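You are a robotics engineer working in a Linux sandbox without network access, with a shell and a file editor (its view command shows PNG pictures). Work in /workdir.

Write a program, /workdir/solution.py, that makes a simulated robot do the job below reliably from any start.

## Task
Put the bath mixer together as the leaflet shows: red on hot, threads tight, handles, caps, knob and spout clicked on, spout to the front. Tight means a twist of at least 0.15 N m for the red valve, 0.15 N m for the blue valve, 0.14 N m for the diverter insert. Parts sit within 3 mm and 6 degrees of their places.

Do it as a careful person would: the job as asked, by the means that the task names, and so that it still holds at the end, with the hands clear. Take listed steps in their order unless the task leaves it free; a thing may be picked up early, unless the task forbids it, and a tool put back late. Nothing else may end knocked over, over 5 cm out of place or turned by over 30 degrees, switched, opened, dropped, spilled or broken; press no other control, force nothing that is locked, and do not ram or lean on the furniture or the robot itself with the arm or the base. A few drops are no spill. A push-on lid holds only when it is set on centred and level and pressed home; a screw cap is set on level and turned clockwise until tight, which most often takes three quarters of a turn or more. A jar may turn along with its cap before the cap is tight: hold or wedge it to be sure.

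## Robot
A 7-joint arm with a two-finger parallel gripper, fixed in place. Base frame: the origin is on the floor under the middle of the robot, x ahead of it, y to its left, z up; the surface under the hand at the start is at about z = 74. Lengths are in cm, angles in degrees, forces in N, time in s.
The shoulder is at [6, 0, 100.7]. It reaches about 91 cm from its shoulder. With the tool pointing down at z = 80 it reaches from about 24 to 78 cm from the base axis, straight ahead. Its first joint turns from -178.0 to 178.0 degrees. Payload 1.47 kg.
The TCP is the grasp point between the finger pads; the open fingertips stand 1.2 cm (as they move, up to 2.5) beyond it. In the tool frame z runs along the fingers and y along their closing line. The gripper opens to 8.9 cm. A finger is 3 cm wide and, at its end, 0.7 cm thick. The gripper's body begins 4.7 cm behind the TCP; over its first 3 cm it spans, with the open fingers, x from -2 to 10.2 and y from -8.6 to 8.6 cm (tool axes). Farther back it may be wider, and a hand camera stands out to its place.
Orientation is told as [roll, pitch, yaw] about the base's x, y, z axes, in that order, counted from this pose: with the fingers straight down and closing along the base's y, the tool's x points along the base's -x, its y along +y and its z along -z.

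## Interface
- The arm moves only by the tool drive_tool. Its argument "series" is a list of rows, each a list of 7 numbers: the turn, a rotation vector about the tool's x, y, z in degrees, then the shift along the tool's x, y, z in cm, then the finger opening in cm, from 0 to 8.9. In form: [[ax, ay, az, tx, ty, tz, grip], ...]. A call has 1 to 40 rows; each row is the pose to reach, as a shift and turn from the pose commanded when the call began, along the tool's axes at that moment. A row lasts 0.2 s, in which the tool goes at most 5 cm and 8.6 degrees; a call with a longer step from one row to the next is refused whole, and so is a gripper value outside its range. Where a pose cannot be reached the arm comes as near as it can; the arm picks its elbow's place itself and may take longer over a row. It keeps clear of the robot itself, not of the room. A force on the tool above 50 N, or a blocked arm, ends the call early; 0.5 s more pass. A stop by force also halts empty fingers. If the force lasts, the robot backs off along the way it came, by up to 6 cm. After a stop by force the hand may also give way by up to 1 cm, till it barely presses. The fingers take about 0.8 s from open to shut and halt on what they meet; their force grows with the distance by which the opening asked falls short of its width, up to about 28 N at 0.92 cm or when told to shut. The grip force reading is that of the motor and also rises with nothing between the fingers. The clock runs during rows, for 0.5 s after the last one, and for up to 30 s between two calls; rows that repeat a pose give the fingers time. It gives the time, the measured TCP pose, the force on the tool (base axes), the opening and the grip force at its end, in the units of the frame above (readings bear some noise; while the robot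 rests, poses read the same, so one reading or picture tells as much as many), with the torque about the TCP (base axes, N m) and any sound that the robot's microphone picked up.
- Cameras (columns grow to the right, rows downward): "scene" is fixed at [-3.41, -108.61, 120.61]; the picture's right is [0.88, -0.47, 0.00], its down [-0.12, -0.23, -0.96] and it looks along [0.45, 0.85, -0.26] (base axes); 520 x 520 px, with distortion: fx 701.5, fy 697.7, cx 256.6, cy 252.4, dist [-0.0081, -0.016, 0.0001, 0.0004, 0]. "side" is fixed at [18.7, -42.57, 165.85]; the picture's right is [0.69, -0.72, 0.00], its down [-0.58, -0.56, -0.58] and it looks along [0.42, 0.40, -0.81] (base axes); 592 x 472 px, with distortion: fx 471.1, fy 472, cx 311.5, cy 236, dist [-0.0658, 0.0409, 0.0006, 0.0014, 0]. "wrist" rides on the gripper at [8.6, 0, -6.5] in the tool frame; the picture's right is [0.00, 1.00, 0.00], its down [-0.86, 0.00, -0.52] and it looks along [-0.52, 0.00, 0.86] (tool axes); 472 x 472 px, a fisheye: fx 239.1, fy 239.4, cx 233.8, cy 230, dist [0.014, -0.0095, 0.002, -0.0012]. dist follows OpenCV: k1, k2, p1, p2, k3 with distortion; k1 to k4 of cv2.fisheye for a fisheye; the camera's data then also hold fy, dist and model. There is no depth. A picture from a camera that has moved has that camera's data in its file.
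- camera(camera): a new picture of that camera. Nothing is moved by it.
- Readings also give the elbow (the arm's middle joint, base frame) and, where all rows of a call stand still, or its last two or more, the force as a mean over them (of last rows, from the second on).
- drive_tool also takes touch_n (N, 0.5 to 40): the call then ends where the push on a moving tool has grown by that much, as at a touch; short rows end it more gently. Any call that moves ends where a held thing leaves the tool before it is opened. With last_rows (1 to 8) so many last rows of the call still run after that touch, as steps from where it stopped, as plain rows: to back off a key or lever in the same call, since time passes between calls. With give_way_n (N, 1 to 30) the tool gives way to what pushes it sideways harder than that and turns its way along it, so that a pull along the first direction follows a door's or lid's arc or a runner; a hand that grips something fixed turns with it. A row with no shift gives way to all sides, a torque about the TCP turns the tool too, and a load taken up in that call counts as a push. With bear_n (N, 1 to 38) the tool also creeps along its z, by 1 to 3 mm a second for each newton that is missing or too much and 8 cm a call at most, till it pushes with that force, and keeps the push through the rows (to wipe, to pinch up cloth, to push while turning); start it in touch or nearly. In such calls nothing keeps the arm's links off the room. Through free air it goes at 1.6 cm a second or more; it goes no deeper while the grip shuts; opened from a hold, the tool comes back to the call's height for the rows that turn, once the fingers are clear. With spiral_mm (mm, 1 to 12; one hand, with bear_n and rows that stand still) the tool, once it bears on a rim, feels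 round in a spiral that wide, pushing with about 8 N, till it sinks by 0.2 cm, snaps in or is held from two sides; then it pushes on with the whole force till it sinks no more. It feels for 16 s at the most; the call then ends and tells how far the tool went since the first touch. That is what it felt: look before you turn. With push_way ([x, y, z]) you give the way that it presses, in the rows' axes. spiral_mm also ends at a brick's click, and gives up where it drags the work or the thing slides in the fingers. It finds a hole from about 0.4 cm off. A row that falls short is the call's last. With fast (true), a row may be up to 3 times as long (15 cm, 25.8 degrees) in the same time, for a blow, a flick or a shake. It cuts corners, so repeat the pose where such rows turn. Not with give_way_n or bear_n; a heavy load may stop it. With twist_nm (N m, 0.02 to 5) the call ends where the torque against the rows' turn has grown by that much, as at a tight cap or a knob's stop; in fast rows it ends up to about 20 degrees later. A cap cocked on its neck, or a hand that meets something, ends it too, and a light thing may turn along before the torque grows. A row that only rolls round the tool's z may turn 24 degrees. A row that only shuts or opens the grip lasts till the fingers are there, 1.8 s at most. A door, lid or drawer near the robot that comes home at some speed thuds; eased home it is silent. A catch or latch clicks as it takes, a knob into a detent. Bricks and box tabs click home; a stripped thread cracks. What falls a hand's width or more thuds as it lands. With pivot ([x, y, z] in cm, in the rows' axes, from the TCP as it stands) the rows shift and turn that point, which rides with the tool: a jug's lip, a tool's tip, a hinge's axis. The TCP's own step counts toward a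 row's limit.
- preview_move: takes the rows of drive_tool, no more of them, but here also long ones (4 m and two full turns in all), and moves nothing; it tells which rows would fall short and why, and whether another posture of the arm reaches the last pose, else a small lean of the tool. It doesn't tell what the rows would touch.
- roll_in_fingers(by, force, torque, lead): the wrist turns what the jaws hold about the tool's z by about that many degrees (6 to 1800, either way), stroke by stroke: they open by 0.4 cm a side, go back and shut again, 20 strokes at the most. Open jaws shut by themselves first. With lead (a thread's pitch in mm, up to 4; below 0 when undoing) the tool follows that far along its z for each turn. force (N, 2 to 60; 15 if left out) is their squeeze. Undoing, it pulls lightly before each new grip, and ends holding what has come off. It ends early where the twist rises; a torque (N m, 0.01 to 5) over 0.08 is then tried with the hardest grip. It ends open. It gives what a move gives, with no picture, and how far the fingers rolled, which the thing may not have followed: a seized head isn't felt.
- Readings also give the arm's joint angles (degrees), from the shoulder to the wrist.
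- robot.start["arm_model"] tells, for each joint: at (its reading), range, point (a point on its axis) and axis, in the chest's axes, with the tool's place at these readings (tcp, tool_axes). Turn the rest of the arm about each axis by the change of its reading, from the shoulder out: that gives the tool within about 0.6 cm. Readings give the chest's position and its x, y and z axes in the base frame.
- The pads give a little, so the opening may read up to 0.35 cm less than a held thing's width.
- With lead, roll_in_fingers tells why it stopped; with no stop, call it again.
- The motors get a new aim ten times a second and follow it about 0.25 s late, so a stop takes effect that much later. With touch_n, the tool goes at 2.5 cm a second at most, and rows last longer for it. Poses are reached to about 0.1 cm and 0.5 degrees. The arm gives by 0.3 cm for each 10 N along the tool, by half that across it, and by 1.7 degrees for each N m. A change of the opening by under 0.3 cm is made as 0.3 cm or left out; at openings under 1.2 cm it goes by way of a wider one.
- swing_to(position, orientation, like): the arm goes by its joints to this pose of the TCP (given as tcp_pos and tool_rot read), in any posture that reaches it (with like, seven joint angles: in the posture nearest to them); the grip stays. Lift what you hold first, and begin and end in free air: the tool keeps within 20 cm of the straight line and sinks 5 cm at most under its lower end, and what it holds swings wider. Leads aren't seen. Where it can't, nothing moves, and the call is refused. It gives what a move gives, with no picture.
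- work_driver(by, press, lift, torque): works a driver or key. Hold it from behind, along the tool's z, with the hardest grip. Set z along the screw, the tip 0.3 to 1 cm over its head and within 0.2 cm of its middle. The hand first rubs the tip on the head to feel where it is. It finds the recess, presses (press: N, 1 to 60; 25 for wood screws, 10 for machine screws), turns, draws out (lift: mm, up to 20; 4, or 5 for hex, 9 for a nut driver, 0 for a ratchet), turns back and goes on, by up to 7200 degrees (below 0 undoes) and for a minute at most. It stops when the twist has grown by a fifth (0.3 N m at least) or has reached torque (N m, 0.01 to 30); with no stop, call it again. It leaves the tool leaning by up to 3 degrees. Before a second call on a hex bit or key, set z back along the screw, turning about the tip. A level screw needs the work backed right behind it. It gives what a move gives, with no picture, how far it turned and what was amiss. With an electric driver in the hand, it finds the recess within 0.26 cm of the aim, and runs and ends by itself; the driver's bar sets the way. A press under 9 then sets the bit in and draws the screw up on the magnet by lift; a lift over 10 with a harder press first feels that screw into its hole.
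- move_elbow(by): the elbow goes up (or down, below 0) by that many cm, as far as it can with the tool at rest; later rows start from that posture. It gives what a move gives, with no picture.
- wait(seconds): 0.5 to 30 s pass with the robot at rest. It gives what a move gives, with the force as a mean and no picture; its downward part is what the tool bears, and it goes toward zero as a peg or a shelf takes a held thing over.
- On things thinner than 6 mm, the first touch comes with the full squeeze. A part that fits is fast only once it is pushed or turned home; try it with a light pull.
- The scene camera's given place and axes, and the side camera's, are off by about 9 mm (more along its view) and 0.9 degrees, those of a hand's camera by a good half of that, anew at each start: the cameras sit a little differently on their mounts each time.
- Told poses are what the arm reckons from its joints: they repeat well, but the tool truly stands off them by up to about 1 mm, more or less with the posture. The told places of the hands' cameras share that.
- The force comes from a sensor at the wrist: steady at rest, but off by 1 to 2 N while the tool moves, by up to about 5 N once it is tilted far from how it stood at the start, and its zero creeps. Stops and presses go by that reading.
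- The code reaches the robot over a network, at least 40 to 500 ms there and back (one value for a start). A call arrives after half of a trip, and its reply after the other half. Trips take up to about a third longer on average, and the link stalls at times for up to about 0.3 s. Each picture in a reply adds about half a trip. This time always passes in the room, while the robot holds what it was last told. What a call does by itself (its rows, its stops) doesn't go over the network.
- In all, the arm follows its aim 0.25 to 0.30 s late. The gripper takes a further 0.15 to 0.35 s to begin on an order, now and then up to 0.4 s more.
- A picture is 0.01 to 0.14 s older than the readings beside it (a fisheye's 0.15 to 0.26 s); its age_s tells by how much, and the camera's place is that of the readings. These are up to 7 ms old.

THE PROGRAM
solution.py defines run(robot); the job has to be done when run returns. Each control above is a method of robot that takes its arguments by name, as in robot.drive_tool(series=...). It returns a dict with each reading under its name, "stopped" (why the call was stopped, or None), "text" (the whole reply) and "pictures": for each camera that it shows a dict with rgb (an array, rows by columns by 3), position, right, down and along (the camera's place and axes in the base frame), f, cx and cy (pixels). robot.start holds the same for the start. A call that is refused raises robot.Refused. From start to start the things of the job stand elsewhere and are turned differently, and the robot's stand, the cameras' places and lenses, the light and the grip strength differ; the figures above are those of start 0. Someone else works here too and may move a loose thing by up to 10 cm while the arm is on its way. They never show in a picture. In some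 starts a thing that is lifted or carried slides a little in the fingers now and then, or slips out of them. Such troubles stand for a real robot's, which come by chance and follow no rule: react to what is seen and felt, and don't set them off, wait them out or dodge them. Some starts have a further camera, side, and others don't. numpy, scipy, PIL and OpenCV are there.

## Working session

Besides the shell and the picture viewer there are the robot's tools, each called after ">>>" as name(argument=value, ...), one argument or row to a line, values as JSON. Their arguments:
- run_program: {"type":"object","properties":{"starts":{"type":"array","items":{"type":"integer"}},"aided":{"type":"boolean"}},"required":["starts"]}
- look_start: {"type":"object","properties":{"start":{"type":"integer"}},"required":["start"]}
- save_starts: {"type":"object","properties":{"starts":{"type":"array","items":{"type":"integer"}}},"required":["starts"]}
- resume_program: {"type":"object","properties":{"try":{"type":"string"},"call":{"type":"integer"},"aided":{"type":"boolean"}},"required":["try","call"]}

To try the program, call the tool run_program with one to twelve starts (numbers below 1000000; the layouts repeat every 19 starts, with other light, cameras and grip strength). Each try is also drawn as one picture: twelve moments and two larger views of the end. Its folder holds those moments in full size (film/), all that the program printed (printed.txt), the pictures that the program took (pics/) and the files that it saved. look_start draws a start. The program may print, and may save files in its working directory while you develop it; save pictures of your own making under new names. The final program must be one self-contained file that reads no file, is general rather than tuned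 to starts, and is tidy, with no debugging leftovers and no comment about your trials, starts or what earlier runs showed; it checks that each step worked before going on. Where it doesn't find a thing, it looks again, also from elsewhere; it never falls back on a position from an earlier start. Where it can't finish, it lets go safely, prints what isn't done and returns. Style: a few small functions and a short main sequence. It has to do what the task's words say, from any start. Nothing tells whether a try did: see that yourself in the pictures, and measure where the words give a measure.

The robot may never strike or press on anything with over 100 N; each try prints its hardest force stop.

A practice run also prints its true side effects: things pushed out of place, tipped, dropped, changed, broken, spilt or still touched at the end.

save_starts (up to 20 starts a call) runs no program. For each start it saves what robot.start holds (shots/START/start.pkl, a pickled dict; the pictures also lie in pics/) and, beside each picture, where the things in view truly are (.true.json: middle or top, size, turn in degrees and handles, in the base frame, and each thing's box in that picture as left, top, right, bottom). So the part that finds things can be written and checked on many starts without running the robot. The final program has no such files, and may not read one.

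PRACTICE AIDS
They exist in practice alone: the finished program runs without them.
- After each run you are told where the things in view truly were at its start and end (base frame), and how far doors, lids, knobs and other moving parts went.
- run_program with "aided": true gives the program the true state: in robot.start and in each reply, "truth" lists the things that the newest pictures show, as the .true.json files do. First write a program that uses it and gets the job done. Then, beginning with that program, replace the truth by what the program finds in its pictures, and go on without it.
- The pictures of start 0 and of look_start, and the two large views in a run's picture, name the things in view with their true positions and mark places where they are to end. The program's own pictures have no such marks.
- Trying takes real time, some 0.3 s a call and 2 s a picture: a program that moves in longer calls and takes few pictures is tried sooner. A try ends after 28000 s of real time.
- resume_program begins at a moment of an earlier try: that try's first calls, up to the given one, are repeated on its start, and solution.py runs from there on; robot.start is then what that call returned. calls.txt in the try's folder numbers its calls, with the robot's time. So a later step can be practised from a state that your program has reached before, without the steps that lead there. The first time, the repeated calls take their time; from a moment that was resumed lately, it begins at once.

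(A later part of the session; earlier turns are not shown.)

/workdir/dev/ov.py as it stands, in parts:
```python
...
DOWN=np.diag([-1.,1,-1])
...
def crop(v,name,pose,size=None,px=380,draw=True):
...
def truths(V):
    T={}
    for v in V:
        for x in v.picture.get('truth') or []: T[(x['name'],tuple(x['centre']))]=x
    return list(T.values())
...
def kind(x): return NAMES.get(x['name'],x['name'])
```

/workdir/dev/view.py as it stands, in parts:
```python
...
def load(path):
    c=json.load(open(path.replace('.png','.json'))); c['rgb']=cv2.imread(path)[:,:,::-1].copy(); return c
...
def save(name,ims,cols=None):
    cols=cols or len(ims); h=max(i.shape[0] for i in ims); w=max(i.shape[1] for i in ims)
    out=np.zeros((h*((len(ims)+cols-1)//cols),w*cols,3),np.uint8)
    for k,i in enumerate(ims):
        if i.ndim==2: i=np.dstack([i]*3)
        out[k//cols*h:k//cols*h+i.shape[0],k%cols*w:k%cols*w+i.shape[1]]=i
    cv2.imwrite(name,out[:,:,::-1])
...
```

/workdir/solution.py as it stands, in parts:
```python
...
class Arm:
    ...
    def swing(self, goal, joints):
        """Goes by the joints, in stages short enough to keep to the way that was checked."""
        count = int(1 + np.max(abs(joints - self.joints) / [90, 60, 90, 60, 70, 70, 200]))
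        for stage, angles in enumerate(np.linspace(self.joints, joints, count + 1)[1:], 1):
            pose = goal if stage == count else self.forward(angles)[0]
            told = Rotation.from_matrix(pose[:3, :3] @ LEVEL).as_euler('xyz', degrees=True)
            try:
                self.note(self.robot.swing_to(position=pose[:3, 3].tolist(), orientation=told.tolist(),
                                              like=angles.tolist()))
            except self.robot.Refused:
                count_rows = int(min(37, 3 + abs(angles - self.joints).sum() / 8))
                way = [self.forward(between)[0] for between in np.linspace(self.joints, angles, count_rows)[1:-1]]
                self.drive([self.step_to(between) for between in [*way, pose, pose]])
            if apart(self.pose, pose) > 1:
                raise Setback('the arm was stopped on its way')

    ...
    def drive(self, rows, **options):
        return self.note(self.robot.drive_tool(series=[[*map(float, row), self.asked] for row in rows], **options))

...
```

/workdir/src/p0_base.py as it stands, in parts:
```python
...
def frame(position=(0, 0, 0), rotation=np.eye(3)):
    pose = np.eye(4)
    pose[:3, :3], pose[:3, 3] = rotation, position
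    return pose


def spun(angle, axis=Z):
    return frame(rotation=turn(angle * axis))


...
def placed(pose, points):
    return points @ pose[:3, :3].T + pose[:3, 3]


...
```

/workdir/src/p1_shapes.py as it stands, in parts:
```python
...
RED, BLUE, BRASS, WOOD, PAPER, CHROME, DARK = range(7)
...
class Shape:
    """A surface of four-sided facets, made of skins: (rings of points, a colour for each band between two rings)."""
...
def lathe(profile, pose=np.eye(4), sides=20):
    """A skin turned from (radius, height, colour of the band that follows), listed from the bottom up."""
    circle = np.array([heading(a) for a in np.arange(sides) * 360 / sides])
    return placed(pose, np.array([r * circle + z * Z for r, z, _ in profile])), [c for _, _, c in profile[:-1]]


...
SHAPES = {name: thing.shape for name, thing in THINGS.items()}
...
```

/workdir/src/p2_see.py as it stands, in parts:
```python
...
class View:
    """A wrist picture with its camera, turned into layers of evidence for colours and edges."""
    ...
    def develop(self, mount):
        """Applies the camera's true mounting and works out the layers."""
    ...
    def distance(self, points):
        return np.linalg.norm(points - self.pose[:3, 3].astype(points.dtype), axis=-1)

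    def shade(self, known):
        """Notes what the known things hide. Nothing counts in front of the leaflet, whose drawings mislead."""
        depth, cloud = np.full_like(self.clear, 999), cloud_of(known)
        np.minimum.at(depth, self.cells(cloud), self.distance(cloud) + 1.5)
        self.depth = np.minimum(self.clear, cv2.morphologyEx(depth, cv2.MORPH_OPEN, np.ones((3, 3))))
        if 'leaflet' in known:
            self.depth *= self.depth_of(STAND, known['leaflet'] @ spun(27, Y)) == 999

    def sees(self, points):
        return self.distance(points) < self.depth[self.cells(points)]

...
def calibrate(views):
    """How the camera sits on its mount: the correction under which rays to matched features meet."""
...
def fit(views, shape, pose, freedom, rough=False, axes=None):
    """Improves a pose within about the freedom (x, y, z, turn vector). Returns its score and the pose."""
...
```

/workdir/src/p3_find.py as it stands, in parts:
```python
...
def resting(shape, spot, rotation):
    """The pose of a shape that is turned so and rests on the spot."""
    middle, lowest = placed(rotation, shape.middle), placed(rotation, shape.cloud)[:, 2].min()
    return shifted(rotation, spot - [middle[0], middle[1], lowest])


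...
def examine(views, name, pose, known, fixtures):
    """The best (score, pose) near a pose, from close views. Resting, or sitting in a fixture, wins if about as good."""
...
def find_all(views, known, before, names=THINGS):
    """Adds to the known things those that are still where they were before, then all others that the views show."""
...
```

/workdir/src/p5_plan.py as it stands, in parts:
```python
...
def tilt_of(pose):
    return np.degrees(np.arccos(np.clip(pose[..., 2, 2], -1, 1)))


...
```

View /workdir/runs/041_start215/film.png

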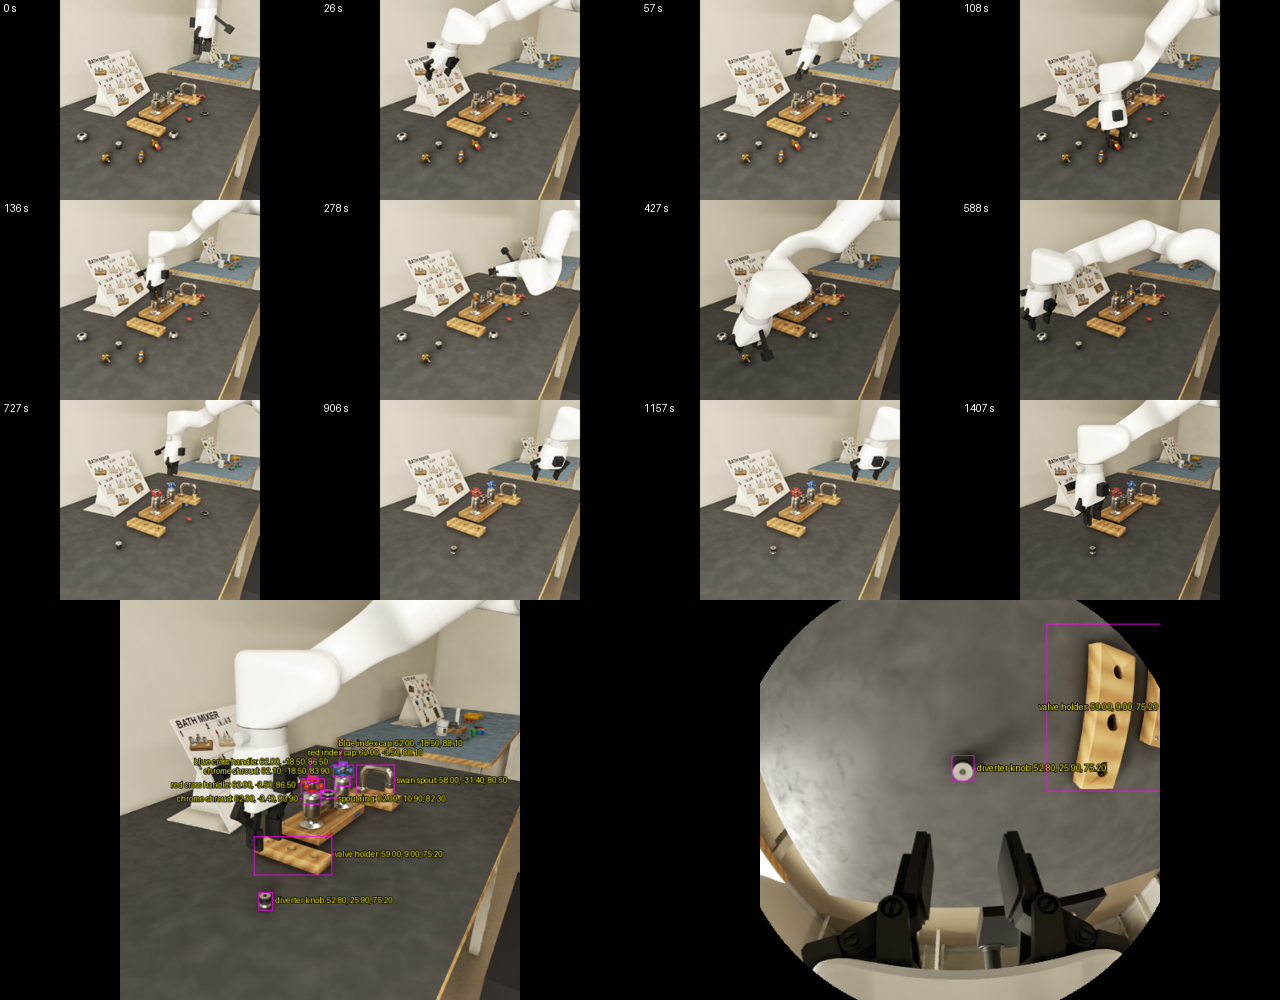

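```bash
cd /workdir; cp solution.py solution_18of19.py.bak; mkdir -p src_bak_1819; cp src/* src_bak_1819/; ls runs/041_start215/pics | tail -130 | tr '\n' ' '; echo; awk '{print $1,$2,$4}' runs/041_start215/calls.txt | sed -n '360,661p' | sed 's/drive_tool/d/; s/swing_to/S/; s/camera/CAM/; s/wait/w/' | tr '\n' '|'
```

```text
424_wrist.json 424_wrist.png 427_wrist.json 427_wrist.png 430_wrist.json 430_wrist.png 433_wrist.json 433_wrist.png 436_wrist.json 436_wrist.png 459_wrist.json 459_wrist.png 462_wrist.json 462_wrist.png 465_wrist.json 465_wrist.png 468_wrist.json 468_wrist.png 471_wrist.json 471_wrist.png 474_wrist.json 474_wrist.png 477_wrist.json 477_wrist.png 480_wrist.json 480_wrist.png 484_wrist.json 484_wrist.png 490_wrist.json 490_wrist.png 493_wrist.json 493_wrist.png 496_wrist.json 496_wrist.png 499_wrist.json 499_wrist.png 502_wrist.json 502_wrist.png 505_wrist.json 505_wrist.png 528_wrist.json 528_wrist.png 531_wrist.json 531_wrist.png 534_wrist.json 534_wrist.png 537_wrist.json 537_wrist.png 540_wrist.json 540_wrist.png 543_wrist.json 543_wrist.png 546_wrist.json 546_wrist.png 549_wrist.json 549_wrist.png 553_wrist.json 553_wrist.png 559_wrist.json 559_wrist.png 562_wrist.json 562_wrist.png 565_wrist.json 565_wrist.png 568_wrist.json 568_wrist.png 571_wrist.json 571_wrist.png 574_wrist.json 574_wrist.png 597_wrist.json 597_wrist.png 600_wrist.json 600_wrist.png 603_wrist.json 603_wrist.png 606_wrist.json 606_wrist.png 609_wrist.json 609_wrist.png 612_wrist.json 612_wrist.png 615_wrist.json 615_wrist.png 618_wrist.json 618_wrist.png 622_wrist.json 622_wrist.png 628_wrist.json 628_wrist.png 631_wrist.json 631_wrist.png 634_wrist.json 634_wrist.png 637_wrist.json 637_wrist.png 640_wrist.json 640_wrist.png 643_wrist.json 643_wrist.png 652_wrist.json 652_wrist.png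 655_wrist.json 655_wrist.png 658_wrist.json 658_wrist.png 661_wrist.json 661_wrist.png 664_wrist.json 664_wrist.png 667_wrist.json 667_wrist.png 670_wrist.json 670_wrist.png 673_wrist.json 673_wrist.png 678_wrist.json 678_wrist.png 683_wrist.json 683_wrist.png 686_wrist.json 686_wrist.png 689_wrist.json 689_wrist.png 692_wrist.json 692_wrist.png 695_wrist.json 695_wrist.png 698_wrist.json 698_wrist.png 
360 864.8 CAM|361 867.0 S|362 868.1 w|363 868.2 CAM|364 869.9 S|365 871.0 w|366 871.0 CAM|367 873.3 S|368 874.4 w|369 874.4 CAM|370 876.5 S|371 877.5 w|372 877.6 CAM|373 879.4 S|374 880.5 w|375 880.5 CAM|376 886.8 d|377 887.8 w|378 887.9 CAM|379 906.1 d|380 907.9 S|381 909.5 S|382 910.6 w|383 910.6 CAM|384 912.7 S|385 913.8 w|386 913.8 CAM|387 917.1 S|388 918.2 w|389 918.3 CAM|390 920.3 S|391 921.4 w|392 921.4 CAM|393 926.7 d|394 930.6 S|395 930.7 CAM|396 931.8 d|397 934.2 d|398 934.2 CAM|399 935.9 d|400 937.3 d|401 938.8 d|402 940.3 S|403 941.5 d|404 943.1 d|405 944.1 d|406 961.4 d|407 962.4 d|408 963.8 d|409 965.1 d|410 966.7 S|411 969.4 d|412 970.4 d|413 972.0 d|414 973.4 d|415 974.8 d|416 976.6 d|417 978.1 S|418 979.6 S|419 980.7 w|420 980.7 CAM|421 982.6 S|422 983.8 w|423 983.9 CAM|424 986.4 S|425 987.4 w|426 987.5 CAM|427 990.4 S|428 991.4 w|429 991.5 CAM|430 993.1 S|431 994.1 w|432 994.2 CAM|433 996.5 S|434 997.5 w|435 997.8 CAM|436 999.9 S|437 1000.9 w|438 1001.0 CAM|439 1002.9 S|440 1004.0 w|441 1004.0 CAM|442 1010.3 d|443 1011.3 w|444 1011.4 CAM|445 1029.5 d|446 1032.1 S|447 1033.9 S|448 1035.0 w|449 1035.1 CAM|450 1038.0 S|451 1039.0 w|452 1039.1 CAM|453 1042.4 S|454 1043.5 w|455 1043.5 CAM|456 1045.5 S|457 1046.6 w|458 1046.7 CAM|459 1052.0 d|460 1055.8 S|461 1055.9 CAM|462 1057.0 d|463 1059.4 d|464 1059.4 CAM|465 1061.1 d|466 1062.5 d|467 1063.9 d|468 1065.5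 S|469 1066.7 d|470 1068.3 d|471 1069.4 d|472 1086.6 d|473 1087.6 d|474 1089.0 d|475 1090.4 d|476 1091.9 S|477 1094.6 d|478 1095.6 d|479 1097.0 d|480 1098.5 d|481 1099.9 d|482 1101.9 d|483 1103.4 S|484 1104.9 S|485 1105.9 w|486 1106.0 CAM|487 1108.0 S|488 1109.0 w|489 1109.1 CAM|490 1111.6 S|491 1112.7 w|492 1112.8 CAM|493 1114.8 S|494 1116.0 w|495 1116.0 CAM|496 1118.4 S|497 1119.5 w|498 1119.5 CAM|499 1121.8 S|500 1122.9 w|501 1123.0 CAM|502 1125.8 S|503 1126.9 w|504 1126.9 CAM|505 1129.5 S|506 1130.6 w|507 1130.6 CAM|508 1136.9 d|509 1137.9 w|510 1138.0 CAM|511 1156.9 d|512 1159.4 S|513 1161.1 S|514 1162.1 w|515 1162.2 CAM|516 1165.0 S|517 1166.1 w|518 1166.1 CAM|519 1169.5 S|520 1170.5 w|521 1170.6 CAM|522 1172.6 S|523 1173.7 w|524 1173.7 CAM|525 1178.4 d|526 1182.2 S|527 1182.3 CAM|528 1183.4 d|529 1185.6 d|530 1185.6 CAM|531 1187.3 d|532 1188.7 d|533 1190.2 d|534 1191.7 S|535 1192.9 d|536 1194.7 d|537 1195.7 d|538 1212.9 d|539 1213.9 d|540 1215.1 d|541 1216.5 d|542 1218.1 S|543 1220.8 d|544 1221.8 d|545 1223.2 d|546 1224.6 d|547 1225.8 d|548 1227.6 d|549 1229.2 S|550 1230.7 S|551 1231.7 w|552 1231.8 CAM|553 1233.6 S|554 1234.7 w|555 1234.7 CAM|556 1237.2 S|557 1238.3 w|558 1238.3 CAM|559 1240.4 S|560 1241.5 w|561 1241.5 CAM|562 1243.3 S|563 1244.3 w|564 1244.4 CAM|565 1246.7 S|566 1247.7 w|567 1247.8 CAM|568 1250.7 S|569 1251.7 w|570 1251.8 CAM|571 1254.3 S|572 1255.4 w|573 1255.5 CAM|574 1261.7 d|575 1262.8 w|576 1262.8 CAM|577 1280.6 d|578 1282.3 S|579 1284.0 S|580 1285.1 w|581 1285.1 CAM|582 1287.2 S|583 1288.2 w|584 1288.3 CAM|585 1291.6 S|586 1292.7 w|587 1292.7 CAM|588 1294.8 S|589 1295.8 w|590 1295.9 CAM|591 1301.2 d|592 1305.0 S|593 1305.0 CAM|594 1306.2 d|595 1308.3 d|596 1308.4 CAM|597 1309.9 d|598 1311.3 d|599 1312.7 d|600 1314.1 d|601 1315.9 d|602 1317.5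 S|603 1318.9 S|604 1320.0 w|605 1320.0 CAM|606 1322.0 S|607 1323.1 w|608 1323.2 CAM|609 1325.0 S|610 1326.1 w|611 1326.1 CAM|612 1328.2 S|613 1329.3 w|614 1329.3 CAM|615 1331.7 S|616 1332.8 w|617 1332.8 CAM|618 1335.9 S|619 1337.0 w|620 1337.0 CAM|621 1339.2 S|622 1340.3 w|623 1340.3 CAM|624 1342.2 S|625 1343.3 w|626 1343.3 CAM|627 1349.6 d|628 1350.7 w|629 1350.7 CAM|630 1369.0 d|631 1370.9 S|632 1373.4 S|633 1374.4 w|634 1374.5 CAM|635 1376.5 S|636 1377.6 w|637 1377.7 CAM|638 1381.8 S|639 1382.8 w|640 1382.9 CAM|641 1384.9 S|642 1386.0 w|643 1386.0 CAM|644 1390.9 d|645 1394.8 S|646 1394.9 CAM|647 1396.0 d|648 1398.4 d|649 1398.4 CAM|650 1399.9 d|651 1401.7 d|652 1403.0 d|653 1404.2 d|654 1405.4 d|655 1406.6 d|
```

```bash
cd /workdir; cat runs/041_start215/pics/631_wrist.json | head -c 900; echo; ls runs/041_start215/pics | grep png | tr '\n' ' ' | sed 's/_wrist.png//g'; echo; sed -n 20,80p dev/ov.py; cat dev/odd.py | head -60
```

```text
{"position": [57.42, 24.76, 91.57], "right": [-0.1999, -0.9798, -0.0007], "down": [-0.9417, 0.1919, 0.2764], "along": [-0.2706, 0.0559, -0.961], "f": 239.1, "cx": 233.8, "cy": 230.0, "fy": 239.4, "dist": [0.014, -0.0095, 0.002, -0.0012], "model": "fisheye", "age_s": 0.185}
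000_scene.png 000_side.png 000 006 009 013 016 020 024 027 031 034 039 043 046 051 056 059 063 067 071 108 111 147 150 181 184 206 209 232 235 266 269 299 302 325 328 350 354 376 379 390 393 396 399 402 405 408 411 415 421 424 427 430 433 436 459 462 465 468 471 474 477 480 484 490 493 496 499 502 505 528 531 534 537 540 543 546 549 553 559 562 565 568 571 574 597 600 603 606 609 612 615 618 622 628 631 634 637 640 643 652 655 658 661 664 667 670 673 678 683 686 689 692 695 698 
        act=(l!=rr)|(l&rr&sh.sharp); E=placed(pose,sh.edges[act])-eye; E=E/np.maximum(E@d,.1)[...,None]*np.linalg.norm(t-eye)
        q=(np.stack([E@r,E@dn],-1)+size/2)/size*px-.5; ov=im.copy()
        cv2.polylines(ov,list((q*16).astype(np.int32)),False,(0,255,0),1,cv2.LINE_AA,4); im=cv2.addWeighted(im,.45,ov,.55,0)
    return im
def lying(c,yaw,name):
    p=frame(c)@spun(yaw)@spun(90,Y); return p@frame(-SHAPES[name].middle)
def truths(V):
    T={}
    for v in V:
        for x in v.picture.get('truth') or []: T[(x['name'],tuple(x['centre']))]=x
    return list(T.values())
S12=(0,1,2,4,5,6,7,8,9,10,11,12)
NAMES={'chrome shroud':'shroud','spout ring':'ring','diverter knob':'knob','red index cap':'red cap','blue index cap':'blue cap','red cross handle':'red handle','blue cross handle':'blue handle','diverter insert':'insert','swan spout':'spout'}
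def kind(x): return NAMES.get(x['name'],x['name'])
from mock import *
# odd.py seed n : random odd poses
rng=np.random.default_rng(int(sys.argv[1])); names=sys.argv[3:] or STEPS
for it in range(int(sys.argv[2])):
    L=int(rng.integers(19)); W=pickle.load(open('W/W%d.pkl'%L,'rb')); name=names[it%len(names)].replace('_',' '); th=THINGS[name]
    job=MockJob(W)
    for e in STEPS[:STEPS.index(name)]: W[e]=job.scene.seat(e); job.scene.fixed.append(e)
    tree=cKDTree(job.scene.cloud(name))
    for _ in range(999):
        a=rng.random(); p=W[name][:3,3]*a+job.scene.seat(name)[:3,3]*(1-a)+rng.normal(0,6,3); p[2]=74
        rot=spun(rng.uniform(0,360))@(spun(95,Y)@spun(rng.choice([90,-90])) if name=='spout' else spun(float(os.environ.get("T",rng.choice(th.tilts))),Y))
        pose=resting(th.shape,p,rot)
        c=placed(pose,th.shape.cloud)
        m=placed(np.linalg.inv(W['mixer']),c)
        if .1<tree.query(c[::5])[0].min()<float(os.environ.get('D',99)) and not ((abs(m[:,0]-1)<6)&(abs(m[:,1])<12)).any() and c[:,0].max()<80: break
    W[name]=pose
    if str(it) in os.environ.get("I",str(it)).split(): pickle.dump(W,open("/tmp/odd%s_%d.pkl"%(sys.argv[1],it),"wb")); one(job,name,tag='L%d %s t%.0f d%.1f'%(L,p[:2].round(),tilt_of(pose),tree.query(c[::5])[0].min()))
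```

```bash
cd /workdir/dev; cat > pv.py <<'E'
from ov import *
import json
from PIL import Image
_s=pickle.load(open('/workdir/shots/3/start.pkl','rb')); _p=_s['pictures']['wrist']
_cam=frame(_p['position'],np.array([_p[k] for k in('right','down','along')]).T)
_tool=frame(_s['tcp_pos'],Rotation.from_euler('xyz',_s['tool_rot'],degrees=True).as_matrix()@DOWN)
C2T=np.linalg.inv(_cam)@_tool
def pic(d,n,opening=8.87):
    c=json.load(open('/workdir/runs/%s/pics/%03d_wrist.json'%(d,n))); c['rgb']=np.array(Image.open('/workdir/runs/%s/pics/%03d_wrist.png'%(d,n)).convert('RGB'))
    cam=frame(c['position'],np.array([c[k] for k in('right','down','along')]).T)
    return View(c,cam@C2T,opening)
def numbers(d): return [int(os.path.basename(f)[:3]) for f in sorted(glob.glob('/workdir/runs/%s/pics/*_wrist.png'%d))][1:]
def bearings(d):
    f='/tmp/bear_%s.pkl'%d
    if not os.path.exists(f):
        V=[pic(d,n) for n in numbers(d)[:16]]
        m=calibrate(V[:9]); known=find_all([v.develop(m) for v in V[:9]],{},{},['mixer','leaflet'])
        m=calibrate(V); V=[v.develop(m) for v in V]
        mixer=fit(V[9:],SHAPES['mixer'],known['mixer'],[.3,.3,0,0,0,1])[1]; pickle.dump((m,find_all(V,{'mixer':mixer},{})),open(f,'wb'))
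    return pickle.load(open(f,'rb'))
E
cat > k215.py <<'E'
from pv import *
import ov
class D:
    def __getattr__(s,k): return lambda *a,**k: None
    def found(s,name,score,pose,**k): print('   ',k,'%.2f'%score,placed(pose,SHAPES[name].middle),'tilt %.0f'%tilt_of(pose))
d='041_start215'; m,known=bearings(d); print(known['mixer'][:3,3],known['knob'][:3,3])
ov.DEBUG=D()
done={'mixer':known['mixer'],'leaflet':known['leaflet'],'valve holder':known['valve holder']}
rows=[]
for ns in ([421,424,427,430],[490,493,496,499],[628,631,634,637],[683,686,689,692]):
    V=[pic(d,n).develop(m) for n in ns]
    for v in V: v.shade(done)
    guess=resting(SHAPES['knob'],np.array([52.8,25.9,74]),np.eye(4))
    s,p=examine(V,'knob',guess,done,[]); print(ns,s,tilt_of(p))
    for t in (0,180):
        q=resting(SHAPES['knob'],placed(p,SHAPES['knob'].middle)*[1,1,0]+74*Z,spun(t,Y)); s2,q=fit(V,SHAPES['knob'],q,[.2,.2,0,0,0,0]); print('  tilt',t,'%.3f'%s2)
    rows.append(np.hstack([crop(v,'knob',q,px=300,draw=False) for v in V]))
save('/tmp/k.png',np.vstack(rows)) if 0 else Image.fromarray(np.vstack(rows)).save('/tmp/k.png')
E
export OMP_NUM_THREADS=1 OPENBLAS_NUM_THREADS=1; python3 k215.py
```

```text
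[ 61.97 -10.9   74.  ] [59.03 26.16 74.  ]
    {'tag': '  option'} 0.64 [52.37 25.55 75.26] tilt 3
    {'tag': '  option'} 0.67 [52.42 25.58 75.2 ] tilt 0
[421, 424, 427, 430] 0.672362565107384 1.2074182697257333e-06
  tilt 0 0.672
  tilt 180 0.330
    {'tag': '  option'} 0.63 [52.49 25.59 75.27] tilt 4
    {'tag': '  option'} 0.67 [52.56 25.63 75.2 ] tilt 0
[490, 493, 496, 499] 0.6661390476720783 0.0
  tilt 0 0.664
  tilt 180 0.317
    {'tag': '  option'} 0.64 [52.61 25.7  75.26] tilt 3
    {'tag': '  option'} 0.69 [52.69 25.72 75.2 ] tilt 0
[628, 631, 634, 637] 0.6885158513342378 0.0
  tilt 0 0.691
  tilt 180 0.309
    {'tag': '  option'} 0.62 [52.63 25.8  75.24] tilt 4
    {'tag': '  option'} 0.67 [52.71 25.82 75.2 ] tilt 0
[683, 686, 689, 692] 0.6691144875160031 8.537736462515939e-07
  tilt 0 0.668
  tilt 180 0.309
```

View /tmp/k.png

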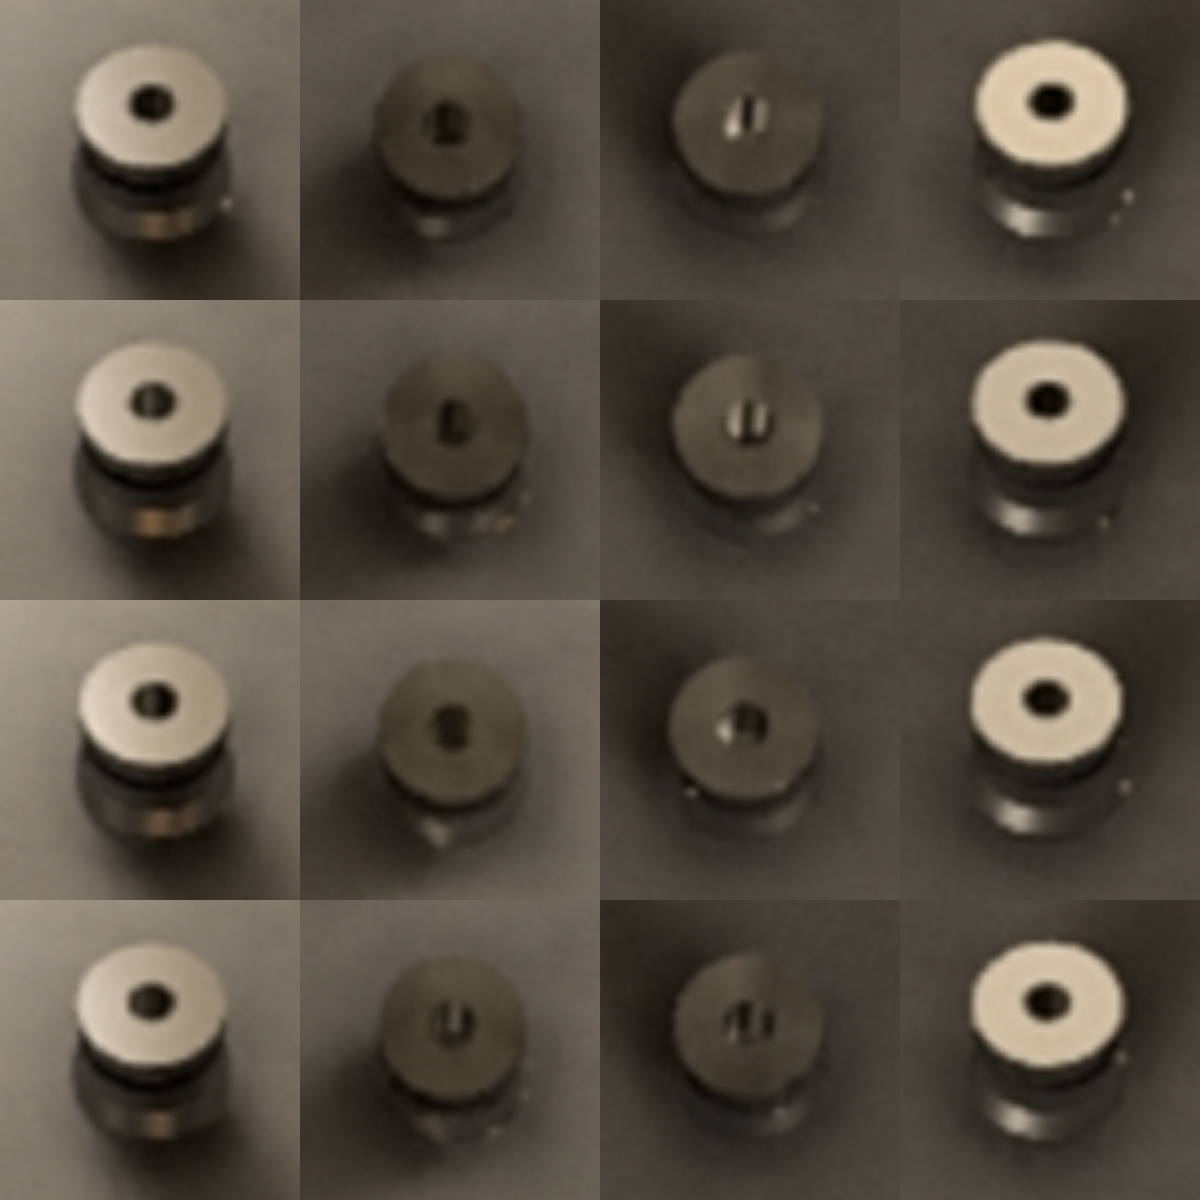

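```bash
cd /workdir/dev; export OMP_NUM_THREADS=1 OPENBLAS_NUM_THREADS=1; cat > oddlist.py <<'E'
from ov import *
import collections
R=collections.defaultdict(list)
for d in sorted(glob.glob('/workdir/runs/0*')):
    for f in sorted(glob.glob(d+'/v*.pkl')):
        try: c=pickle.load(open(f,'rb'))
        except Exception: continue
        for x in c.get('truth') or []:
            k=kind(x); t=x.get('tilt')
            if t is None or k not in ('knob','ring','shroud','red cap','blue cap','red handle','blue handle'): continue
            if t>20 and np.linalg.norm(np.array(c['position'])-x['centre'])<22 and np.linalg.norm(np.array(c['tcp'])-x['centre'])>7:
                R[(k,int(round(t/5)*5),os.path.basename(d),tuple(np.round(x['centre']).astype(int).tolist()))].append(int(f[-7:-4]))
for k in sorted(R): print(k,R[k])
pickle.dump(dict(R),open('/tmp/oddlist.pkl','wb'))
E
time python3 oddlist.py; cat ../src/debug.py
```

```text
('blue cap', 90, '038_start99', (32, 8, 75)) [92, 93, 94, 95]
('knob', 80, '038_start104', (50, 32, 75)) [89, 90, 91, 92, 93]
('knob', 80, '038_start104', (72, 16, 75)) [78, 79, 80, 81, 82, 83, 84, 85]
('red handle', 50, '037_start79', (49, -25, 76)) [74, 75, 76, 77, 78, 79, 80, 81]
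('shroud', 90, '024_start41', (44, 13, 76)) [88, 89, 90, 91]
('shroud', 180, '024_start41', (45, -2, 75)) [50, 51]


import pickle, sys, os, time as _time
np.set_printoptions(precision=2, suppress=True, linewidth=200)
NAMES = {'shroud': 'chrome shroud', 'ring': 'spout ring', 'knob': 'diverter knob', 'red cap': 'red index cap', 'blue cap': 'blue index cap', 'red handle': 'red cross handle', 'blue handle': 'blue cross handle', 'insert': 'diverter insert', 'spout': 'swan spout', 'red shroud': 'chrome shroud', 'blue shroud': 'chrome shroud'}
class Debug:
    def __init__(s):
        s.n = 0; s.calls = 0; s.t = 0; s.f = open('log.txt', 'w'); s.truth = []; s.t0 = None; s.job = None; s.seen = {}
    def say(s, *a): print('%d/%.0f' % (s.calls, s.t), *a, file=s.f, flush=True)
    def note(s, r):
        s.calls += 1; s.t = r['time']; s.last = r
        if s.t0 is None: s.t0 = s.t
        if s.calls > 1800 or s.t - s.t0 > 2600: raise KeyboardInterrupt('watchdog')
        st = (r['stopped'] or '')
        ex = {k: v for k, v in r.items() if k not in ('stopped', 'mean force', 'text', 'time', 'tcp_pos', 'tool_rot', 'ft_force', 'torque', 'opening', 'gripper_force', 'joint angles', 'elbow', "joints allow a turn about the tool's z of", 'chest position', 'chest axes', 'truth', 'pictures', 'arm_model', 'stops so far')}
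        ex = {k: v for k, v in ex.items() if not k.startswith('stopped')}
        if ex or (st and 'as much as was asked' not in st): s.say('   reply', r['tcp_pos'], r['ft_force'], r['opening'], '' if 'as much as was asked' in st else st[:70], ex)
        print(s.calls, s.t, r['tcp_pos'], r['tool_rot'], r['ft_force'], r['opening'], r['joint angles'], st[:60], file=open('trace.txt', 'a'))
    def camera(s, robot):
        r = robot.camera(camera='wrist'); s.truth = r.get('truth') or []; s.calls += 1
        for x in s.truth:
            k = x['name']; near = [y for y in s.seen.setdefault(k, []) if np.linalg.norm(np.subtract(y['centre'], x['centre'])) < .5]
            if not near:
                if len(s.seen[k]) > ('shroud' in k) and np.linalg.norm(np.subtract(x['centre'], s.last['tcp_pos'])) > 6.5 and x['centre'][2] < 82: s.say('   NEW PLACE', k, x['centre'], 'tilt', x['tilt'])
                s.seen[k].append(x)
        return r
    def view(s, v, **more):
        c = dict(v.picture); c.update(tcp=s.last['tcp_pos'], rpy=s.last['tool_rot'], opening=v.opening, truth=s.truth, known=dict(s.job.scene.known), mount=s.job.scene.mount, done=list(s.job.scene.fixed), **more)
        pickle.dump(c, open('v%03d.pkl' % s.n, 'wb')); s.n += 1
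    def err(s, name, pose):
        c = placed(pose, SHAPES[name].middle + (name == 'spout') * np.array([-.03, 0, .2])); T = [x for x in s.truth if x['name'] == NAMES.get(name, name)]
        if not T: return ''
        x = min(T, key=lambda x: np.linalg.norm(c - x['centre']))
        return 'true-est %s tilt %s yaw %s' % (x['centre'] - c, x['tilt'], x['yaw'])
    def found(s, name, score, pose, tag='found'):
        if pose is None: s.say('found', name, None)
        else: s.say(tag, name, round(score, 2), placed(pose, SHAPES[name].middle), 'tilt %.0f' % np.degrees(np.arccos(np.clip(pose[2, 2], -1, 1))), s.err(name, pose))
    def spotted(s, name, score, pose, old): s.say('spot v%d' % (s.n - 1), round(score, 2), 'moved', (pose - old)[:3, 3], s.err(name, pose))
    def hold(s, name, hold, tag, goal=None):
        a = s.job.arm; v = View(s.camera(a.robot)['pictures']['wrist'], a.pose, a.opening); s.view(v, hold=hold, name=name, tag=tag)
        s.say(tag, 'v%d' % (s.n - 1), 'o', a.opening, s.err(name, a.pose @ hold), '' if goal is None else 'from goal %s' % (a.pose @ hold - goal)[:3, 3])
    def failed(s, reason):
        import traceback
        s.say('!!!!', repr(reason))
        if not isinstance(reason, Setback): s.say(traceback.format_exc())
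    def true(s, name):
        s.camera(s.job.arm.robot); s.say('true', [(x['centre'], x['yaw'], x['tilt']) for x in s.truth if x['name'] == NAMES.get(name, name)])
    def plan(s, tag, cost, pick, opening, put):
        f = lambda p: '%s yaw %.0f lean %.0f roll %.0f' % (p[:3, 3], bearing(p[:3, 1]) + 90, np.degrees(np.arcsin(p[2, 0] * .99999)), np.degrees(np.arcsin(p[2, 1] * .99999)))
        s.say(tag, round(cost, 2), f(pick), 'open', round(opening, 1), '->', f(put))
DEBUG = Debug()


_plain_view = Arm.view
def _logged_view(self):
    v = _plain_view(self); DEBUG.view(v); return v
Arm.view = _logged_view
real	0m29.155s
user	0m2.452s
sys	0m3.713s
```

```bash
cd /workdir/dev; export OMP_NUM_THREADS=1 OPENBLAS_NUM_THREADS=1; cat > k2.py <<'E'
from pv import *
L=lambda d,i: pickle.load(open('/workdir/runs/%s/v%03d.pkl'%(d,i),'rb'))
def close(d,ns):
    cs=[L(d,i) for i in ns]; return [mk(c).develop(c['mount']) for c in cs],cs
def sets():
    out=[]
    d='041_start215'; m,known=bearings(d)
    V=[pic(d,n).develop(m) for n in (628,631,634,637)]; out.append((V,resting(SHAPES['knob'],np.array([52.69,25.72,74]),spun(180,Y))))
    for ns in ([78,79,80,81],[89,90,91,92]):
        V,cs=close('038_start104',ns); x=[x for x in truths(V) if kind(x)=='knob'][0]
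        s,p=examine(V,'knob',resting(SHAPES['knob'],np.array([*x['centre'][:2],74]),np.eye(4)),{},[]); print(x,s,tilt_of(p)); out.append((V,p))
    return out
if __name__=='__main__':
    rows=[]
    for V,p in sets():
        rows.append(np.hstack([np.clip(crop(v,'knob',p,px=330,draw=False)*1.5,0,255).astype(np.uint8) for v in V]))
    Image.fromarray(np.vstack(rows)).save('/tmp/k.png')
E
python3 k2.py
```

```text
{'name': 'diverter knob', 'centre': [71.7, 16.1, 75.1], 'size': [2.4, 2.4, 2.4], 'yaw': -52.0, 'tilt': 81, 'foot_top_z': [73.4, 76.8]} 0.7907559913304247 83.0
{'name': 'diverter knob', 'centre': [49.7, 31.7, 75.1], 'size': [2.4, 2.4, 2.4], 'yaw': 132.0, 'tilt': 81, 'foot_top_z': [73.4, 76.8]} 0.7263646122129015 83.0
```

View /tmp/k.png

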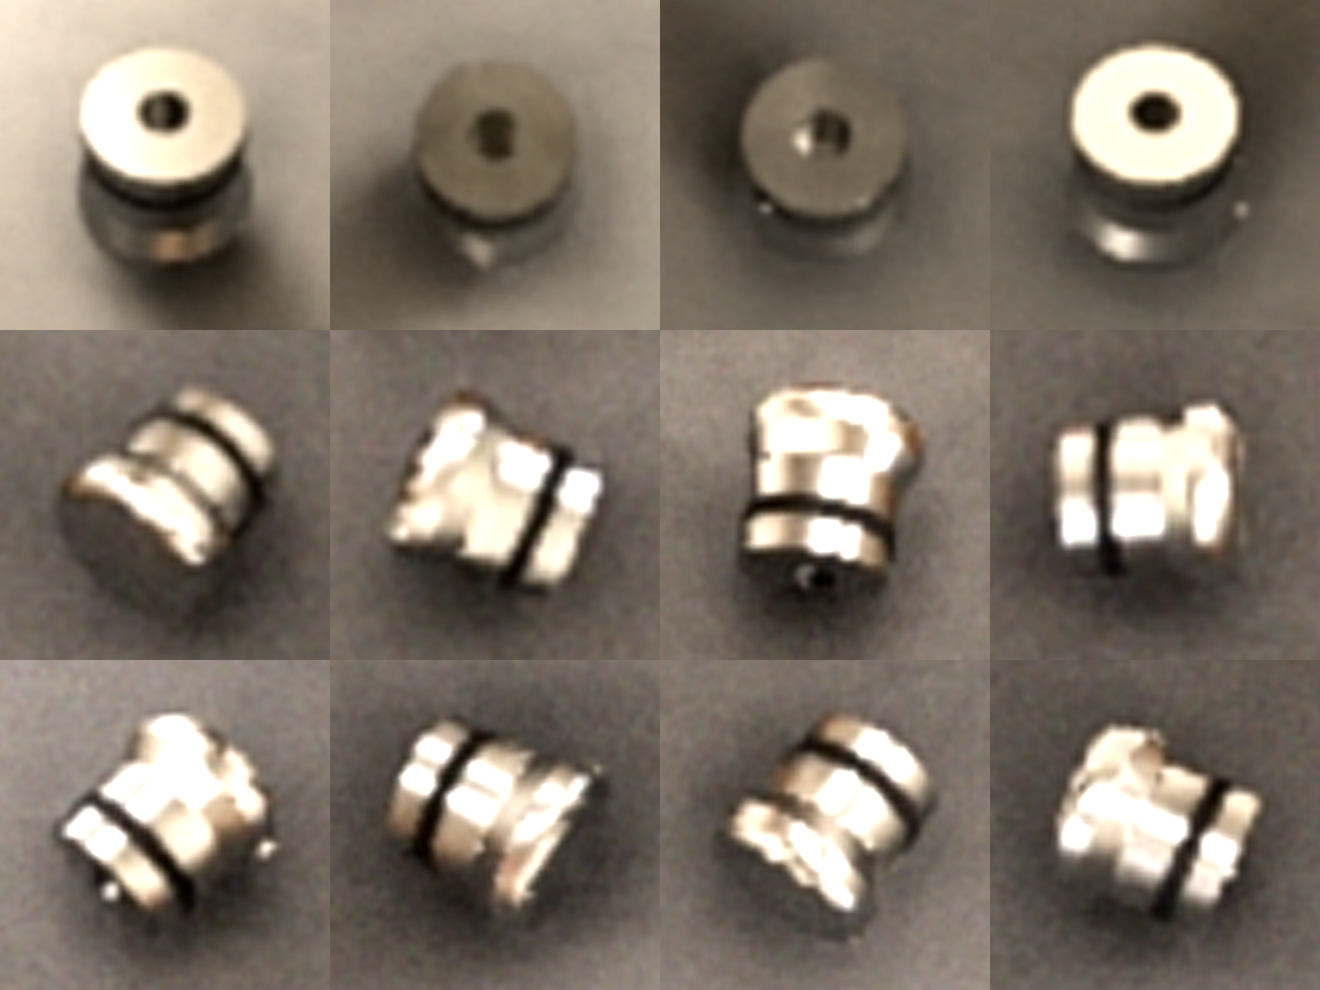

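```bash
cd /workdir/dev; export OMP_NUM_THREADS=1 OPENBLAS_NUM_THREADS=1; cat > k3.py <<'E'
from k2 import *
S=sets()
UP=[]
for d in ('038_start90','037_start79','038_start99','037_start83','038_start93','037_start86'):
    cs=[L(d,i) for i in range(17)]; m=cs[16]['mount']; V=[mk(c).develop(m) for c in cs[:16]]
    x=[x for x in truths(V) if kind(x)=='knob'][0]; p=resting(SHAPES['knob'],np.array([*x['centre'][:2],74]),np.eye(4))
    V=sorted(V,key=lambda v:v.distance(p[:3,3])+99*(not v.sees(p[:3,3]+2*Z)))[:5]; UP.append((V,p))
def model(b=.32,r=1,z1=.5,z2=.75,z3=1.5,z4=1.8,z5=2.1,rt=1.05,zt=2.35,rb=1,rw=1):
    return Shape(lathe([(0,.6,DARK),(b,.6,DARK),(b,0,CHROME),(r,0,CHROME),(r,z1,DARK),(rb,z2,CHROME),(rw,z3,CHROME),(1.2,z4,CHROME),(1.2,z5,CHROME),(rt,zt,CHROME),(0,2.4,CHROME)]))
def flip(sh,p): return p@frame(sh.middle)@spun(180,Y)@frame(-sh.middle)
def rate(sh,both=False):
    a=np.array([fit(V,sh,p,[.08,.08,0,0,0,2*(abs(p[2,2])<.9)])[0] for V,p in S+UP])
    if not both: return a
    return a,np.array([fit(V,sh,flip(sh,p),[.15,.15,0,0,0,3*(abs(p[2,2])<.9)])[0] for V,p in S+UP])
if __name__=='__main__':
    print('old',*rate(SHAPES['knob'],1)); print('new',*rate(model(),1))
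    P=dict(b=.32,r=1,z1=.5,z2=.75,z3=1.5,z4=1.8,z5=2.1,rt=1.05,zt=2.35,rb=1,rw=1); f=lambda P:(lambda a:a[:3].mean()+a[3:].mean())(rate(model(**P))); best=f(P)
    for it in range(2):
        for k in P:
            for dlt in (.05,-.05):
                for _ in range(4):
                    Q={**P,k:round(P[k]+dlt,3)}
                    if Q['zt']>2.4 or Q['rt']>1.2: break
                    s=f(Q)
                    if s>best+.002: best,P=s,Q
                    else: break
        print(best,P,flush=True)
    print('fit',*rate(model(**P),1))
E
time python3 k3.py
```

```text
{'name': 'diverter knob', 'centre': [71.7, 16.1, 75.1], 'size': [2.4, 2.4, 2.4], 'yaw': -52.0, 'tilt': 81, 'foot_top_z': [73.4, 76.8]} 0.7907559913304247 83.0
{'name': 'diverter knob', 'centre': [49.7, 31.7, 75.1], 'size': [2.4, 2.4, 2.4], 'yaw': 132.0, 'tilt': 81, 'foot_top_z': [73.4, 76.8]} 0.7263646122129015 83.0
old [0.31 0.79 0.73 0.76 0.91 0.94 0.94 0.85 0.81] [0.69 0.76 0.71 0.48 0.51 0.44 0.44 0.49 0.41]
new [0.8  1.02 0.98 0.76 0.9  0.92 0.93 0.83 0.81] [0.67 0.67 0.57 0.57 0.71 0.74 0.74 0.64 0.64]
1.9424926556631459 {'b': 0.32, 'r': 1, 'z1': 0.5, 'z2': 0.75, 'z3': 1.5, 'z4': 1.8, 'z5': 2.1, 'rt': 1.15, 'zt': 2.2, 'rb': 0.95, 'rw': 1.05}
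1.9645527023874423 {'b': 0.32, 'r': 1, 'z1': 0.45, 'z2': 0.7, 'z3': 1.5, 'z4': 1.8, 'z5': 2.1, 'rt': 1.15, 'zt': 2.2, 'rb': 0.9, 'rw': 1.05}
fit [0.83 1.05 1.04 0.88 1.05 1.06 1.03 0.97 0.95] [0.52 0.73 0.6  0.59 0.75 0.75 0.76 0.68 0.67]
real	0m29.421s
user	0m29.303s
sys	0m0.302s
```

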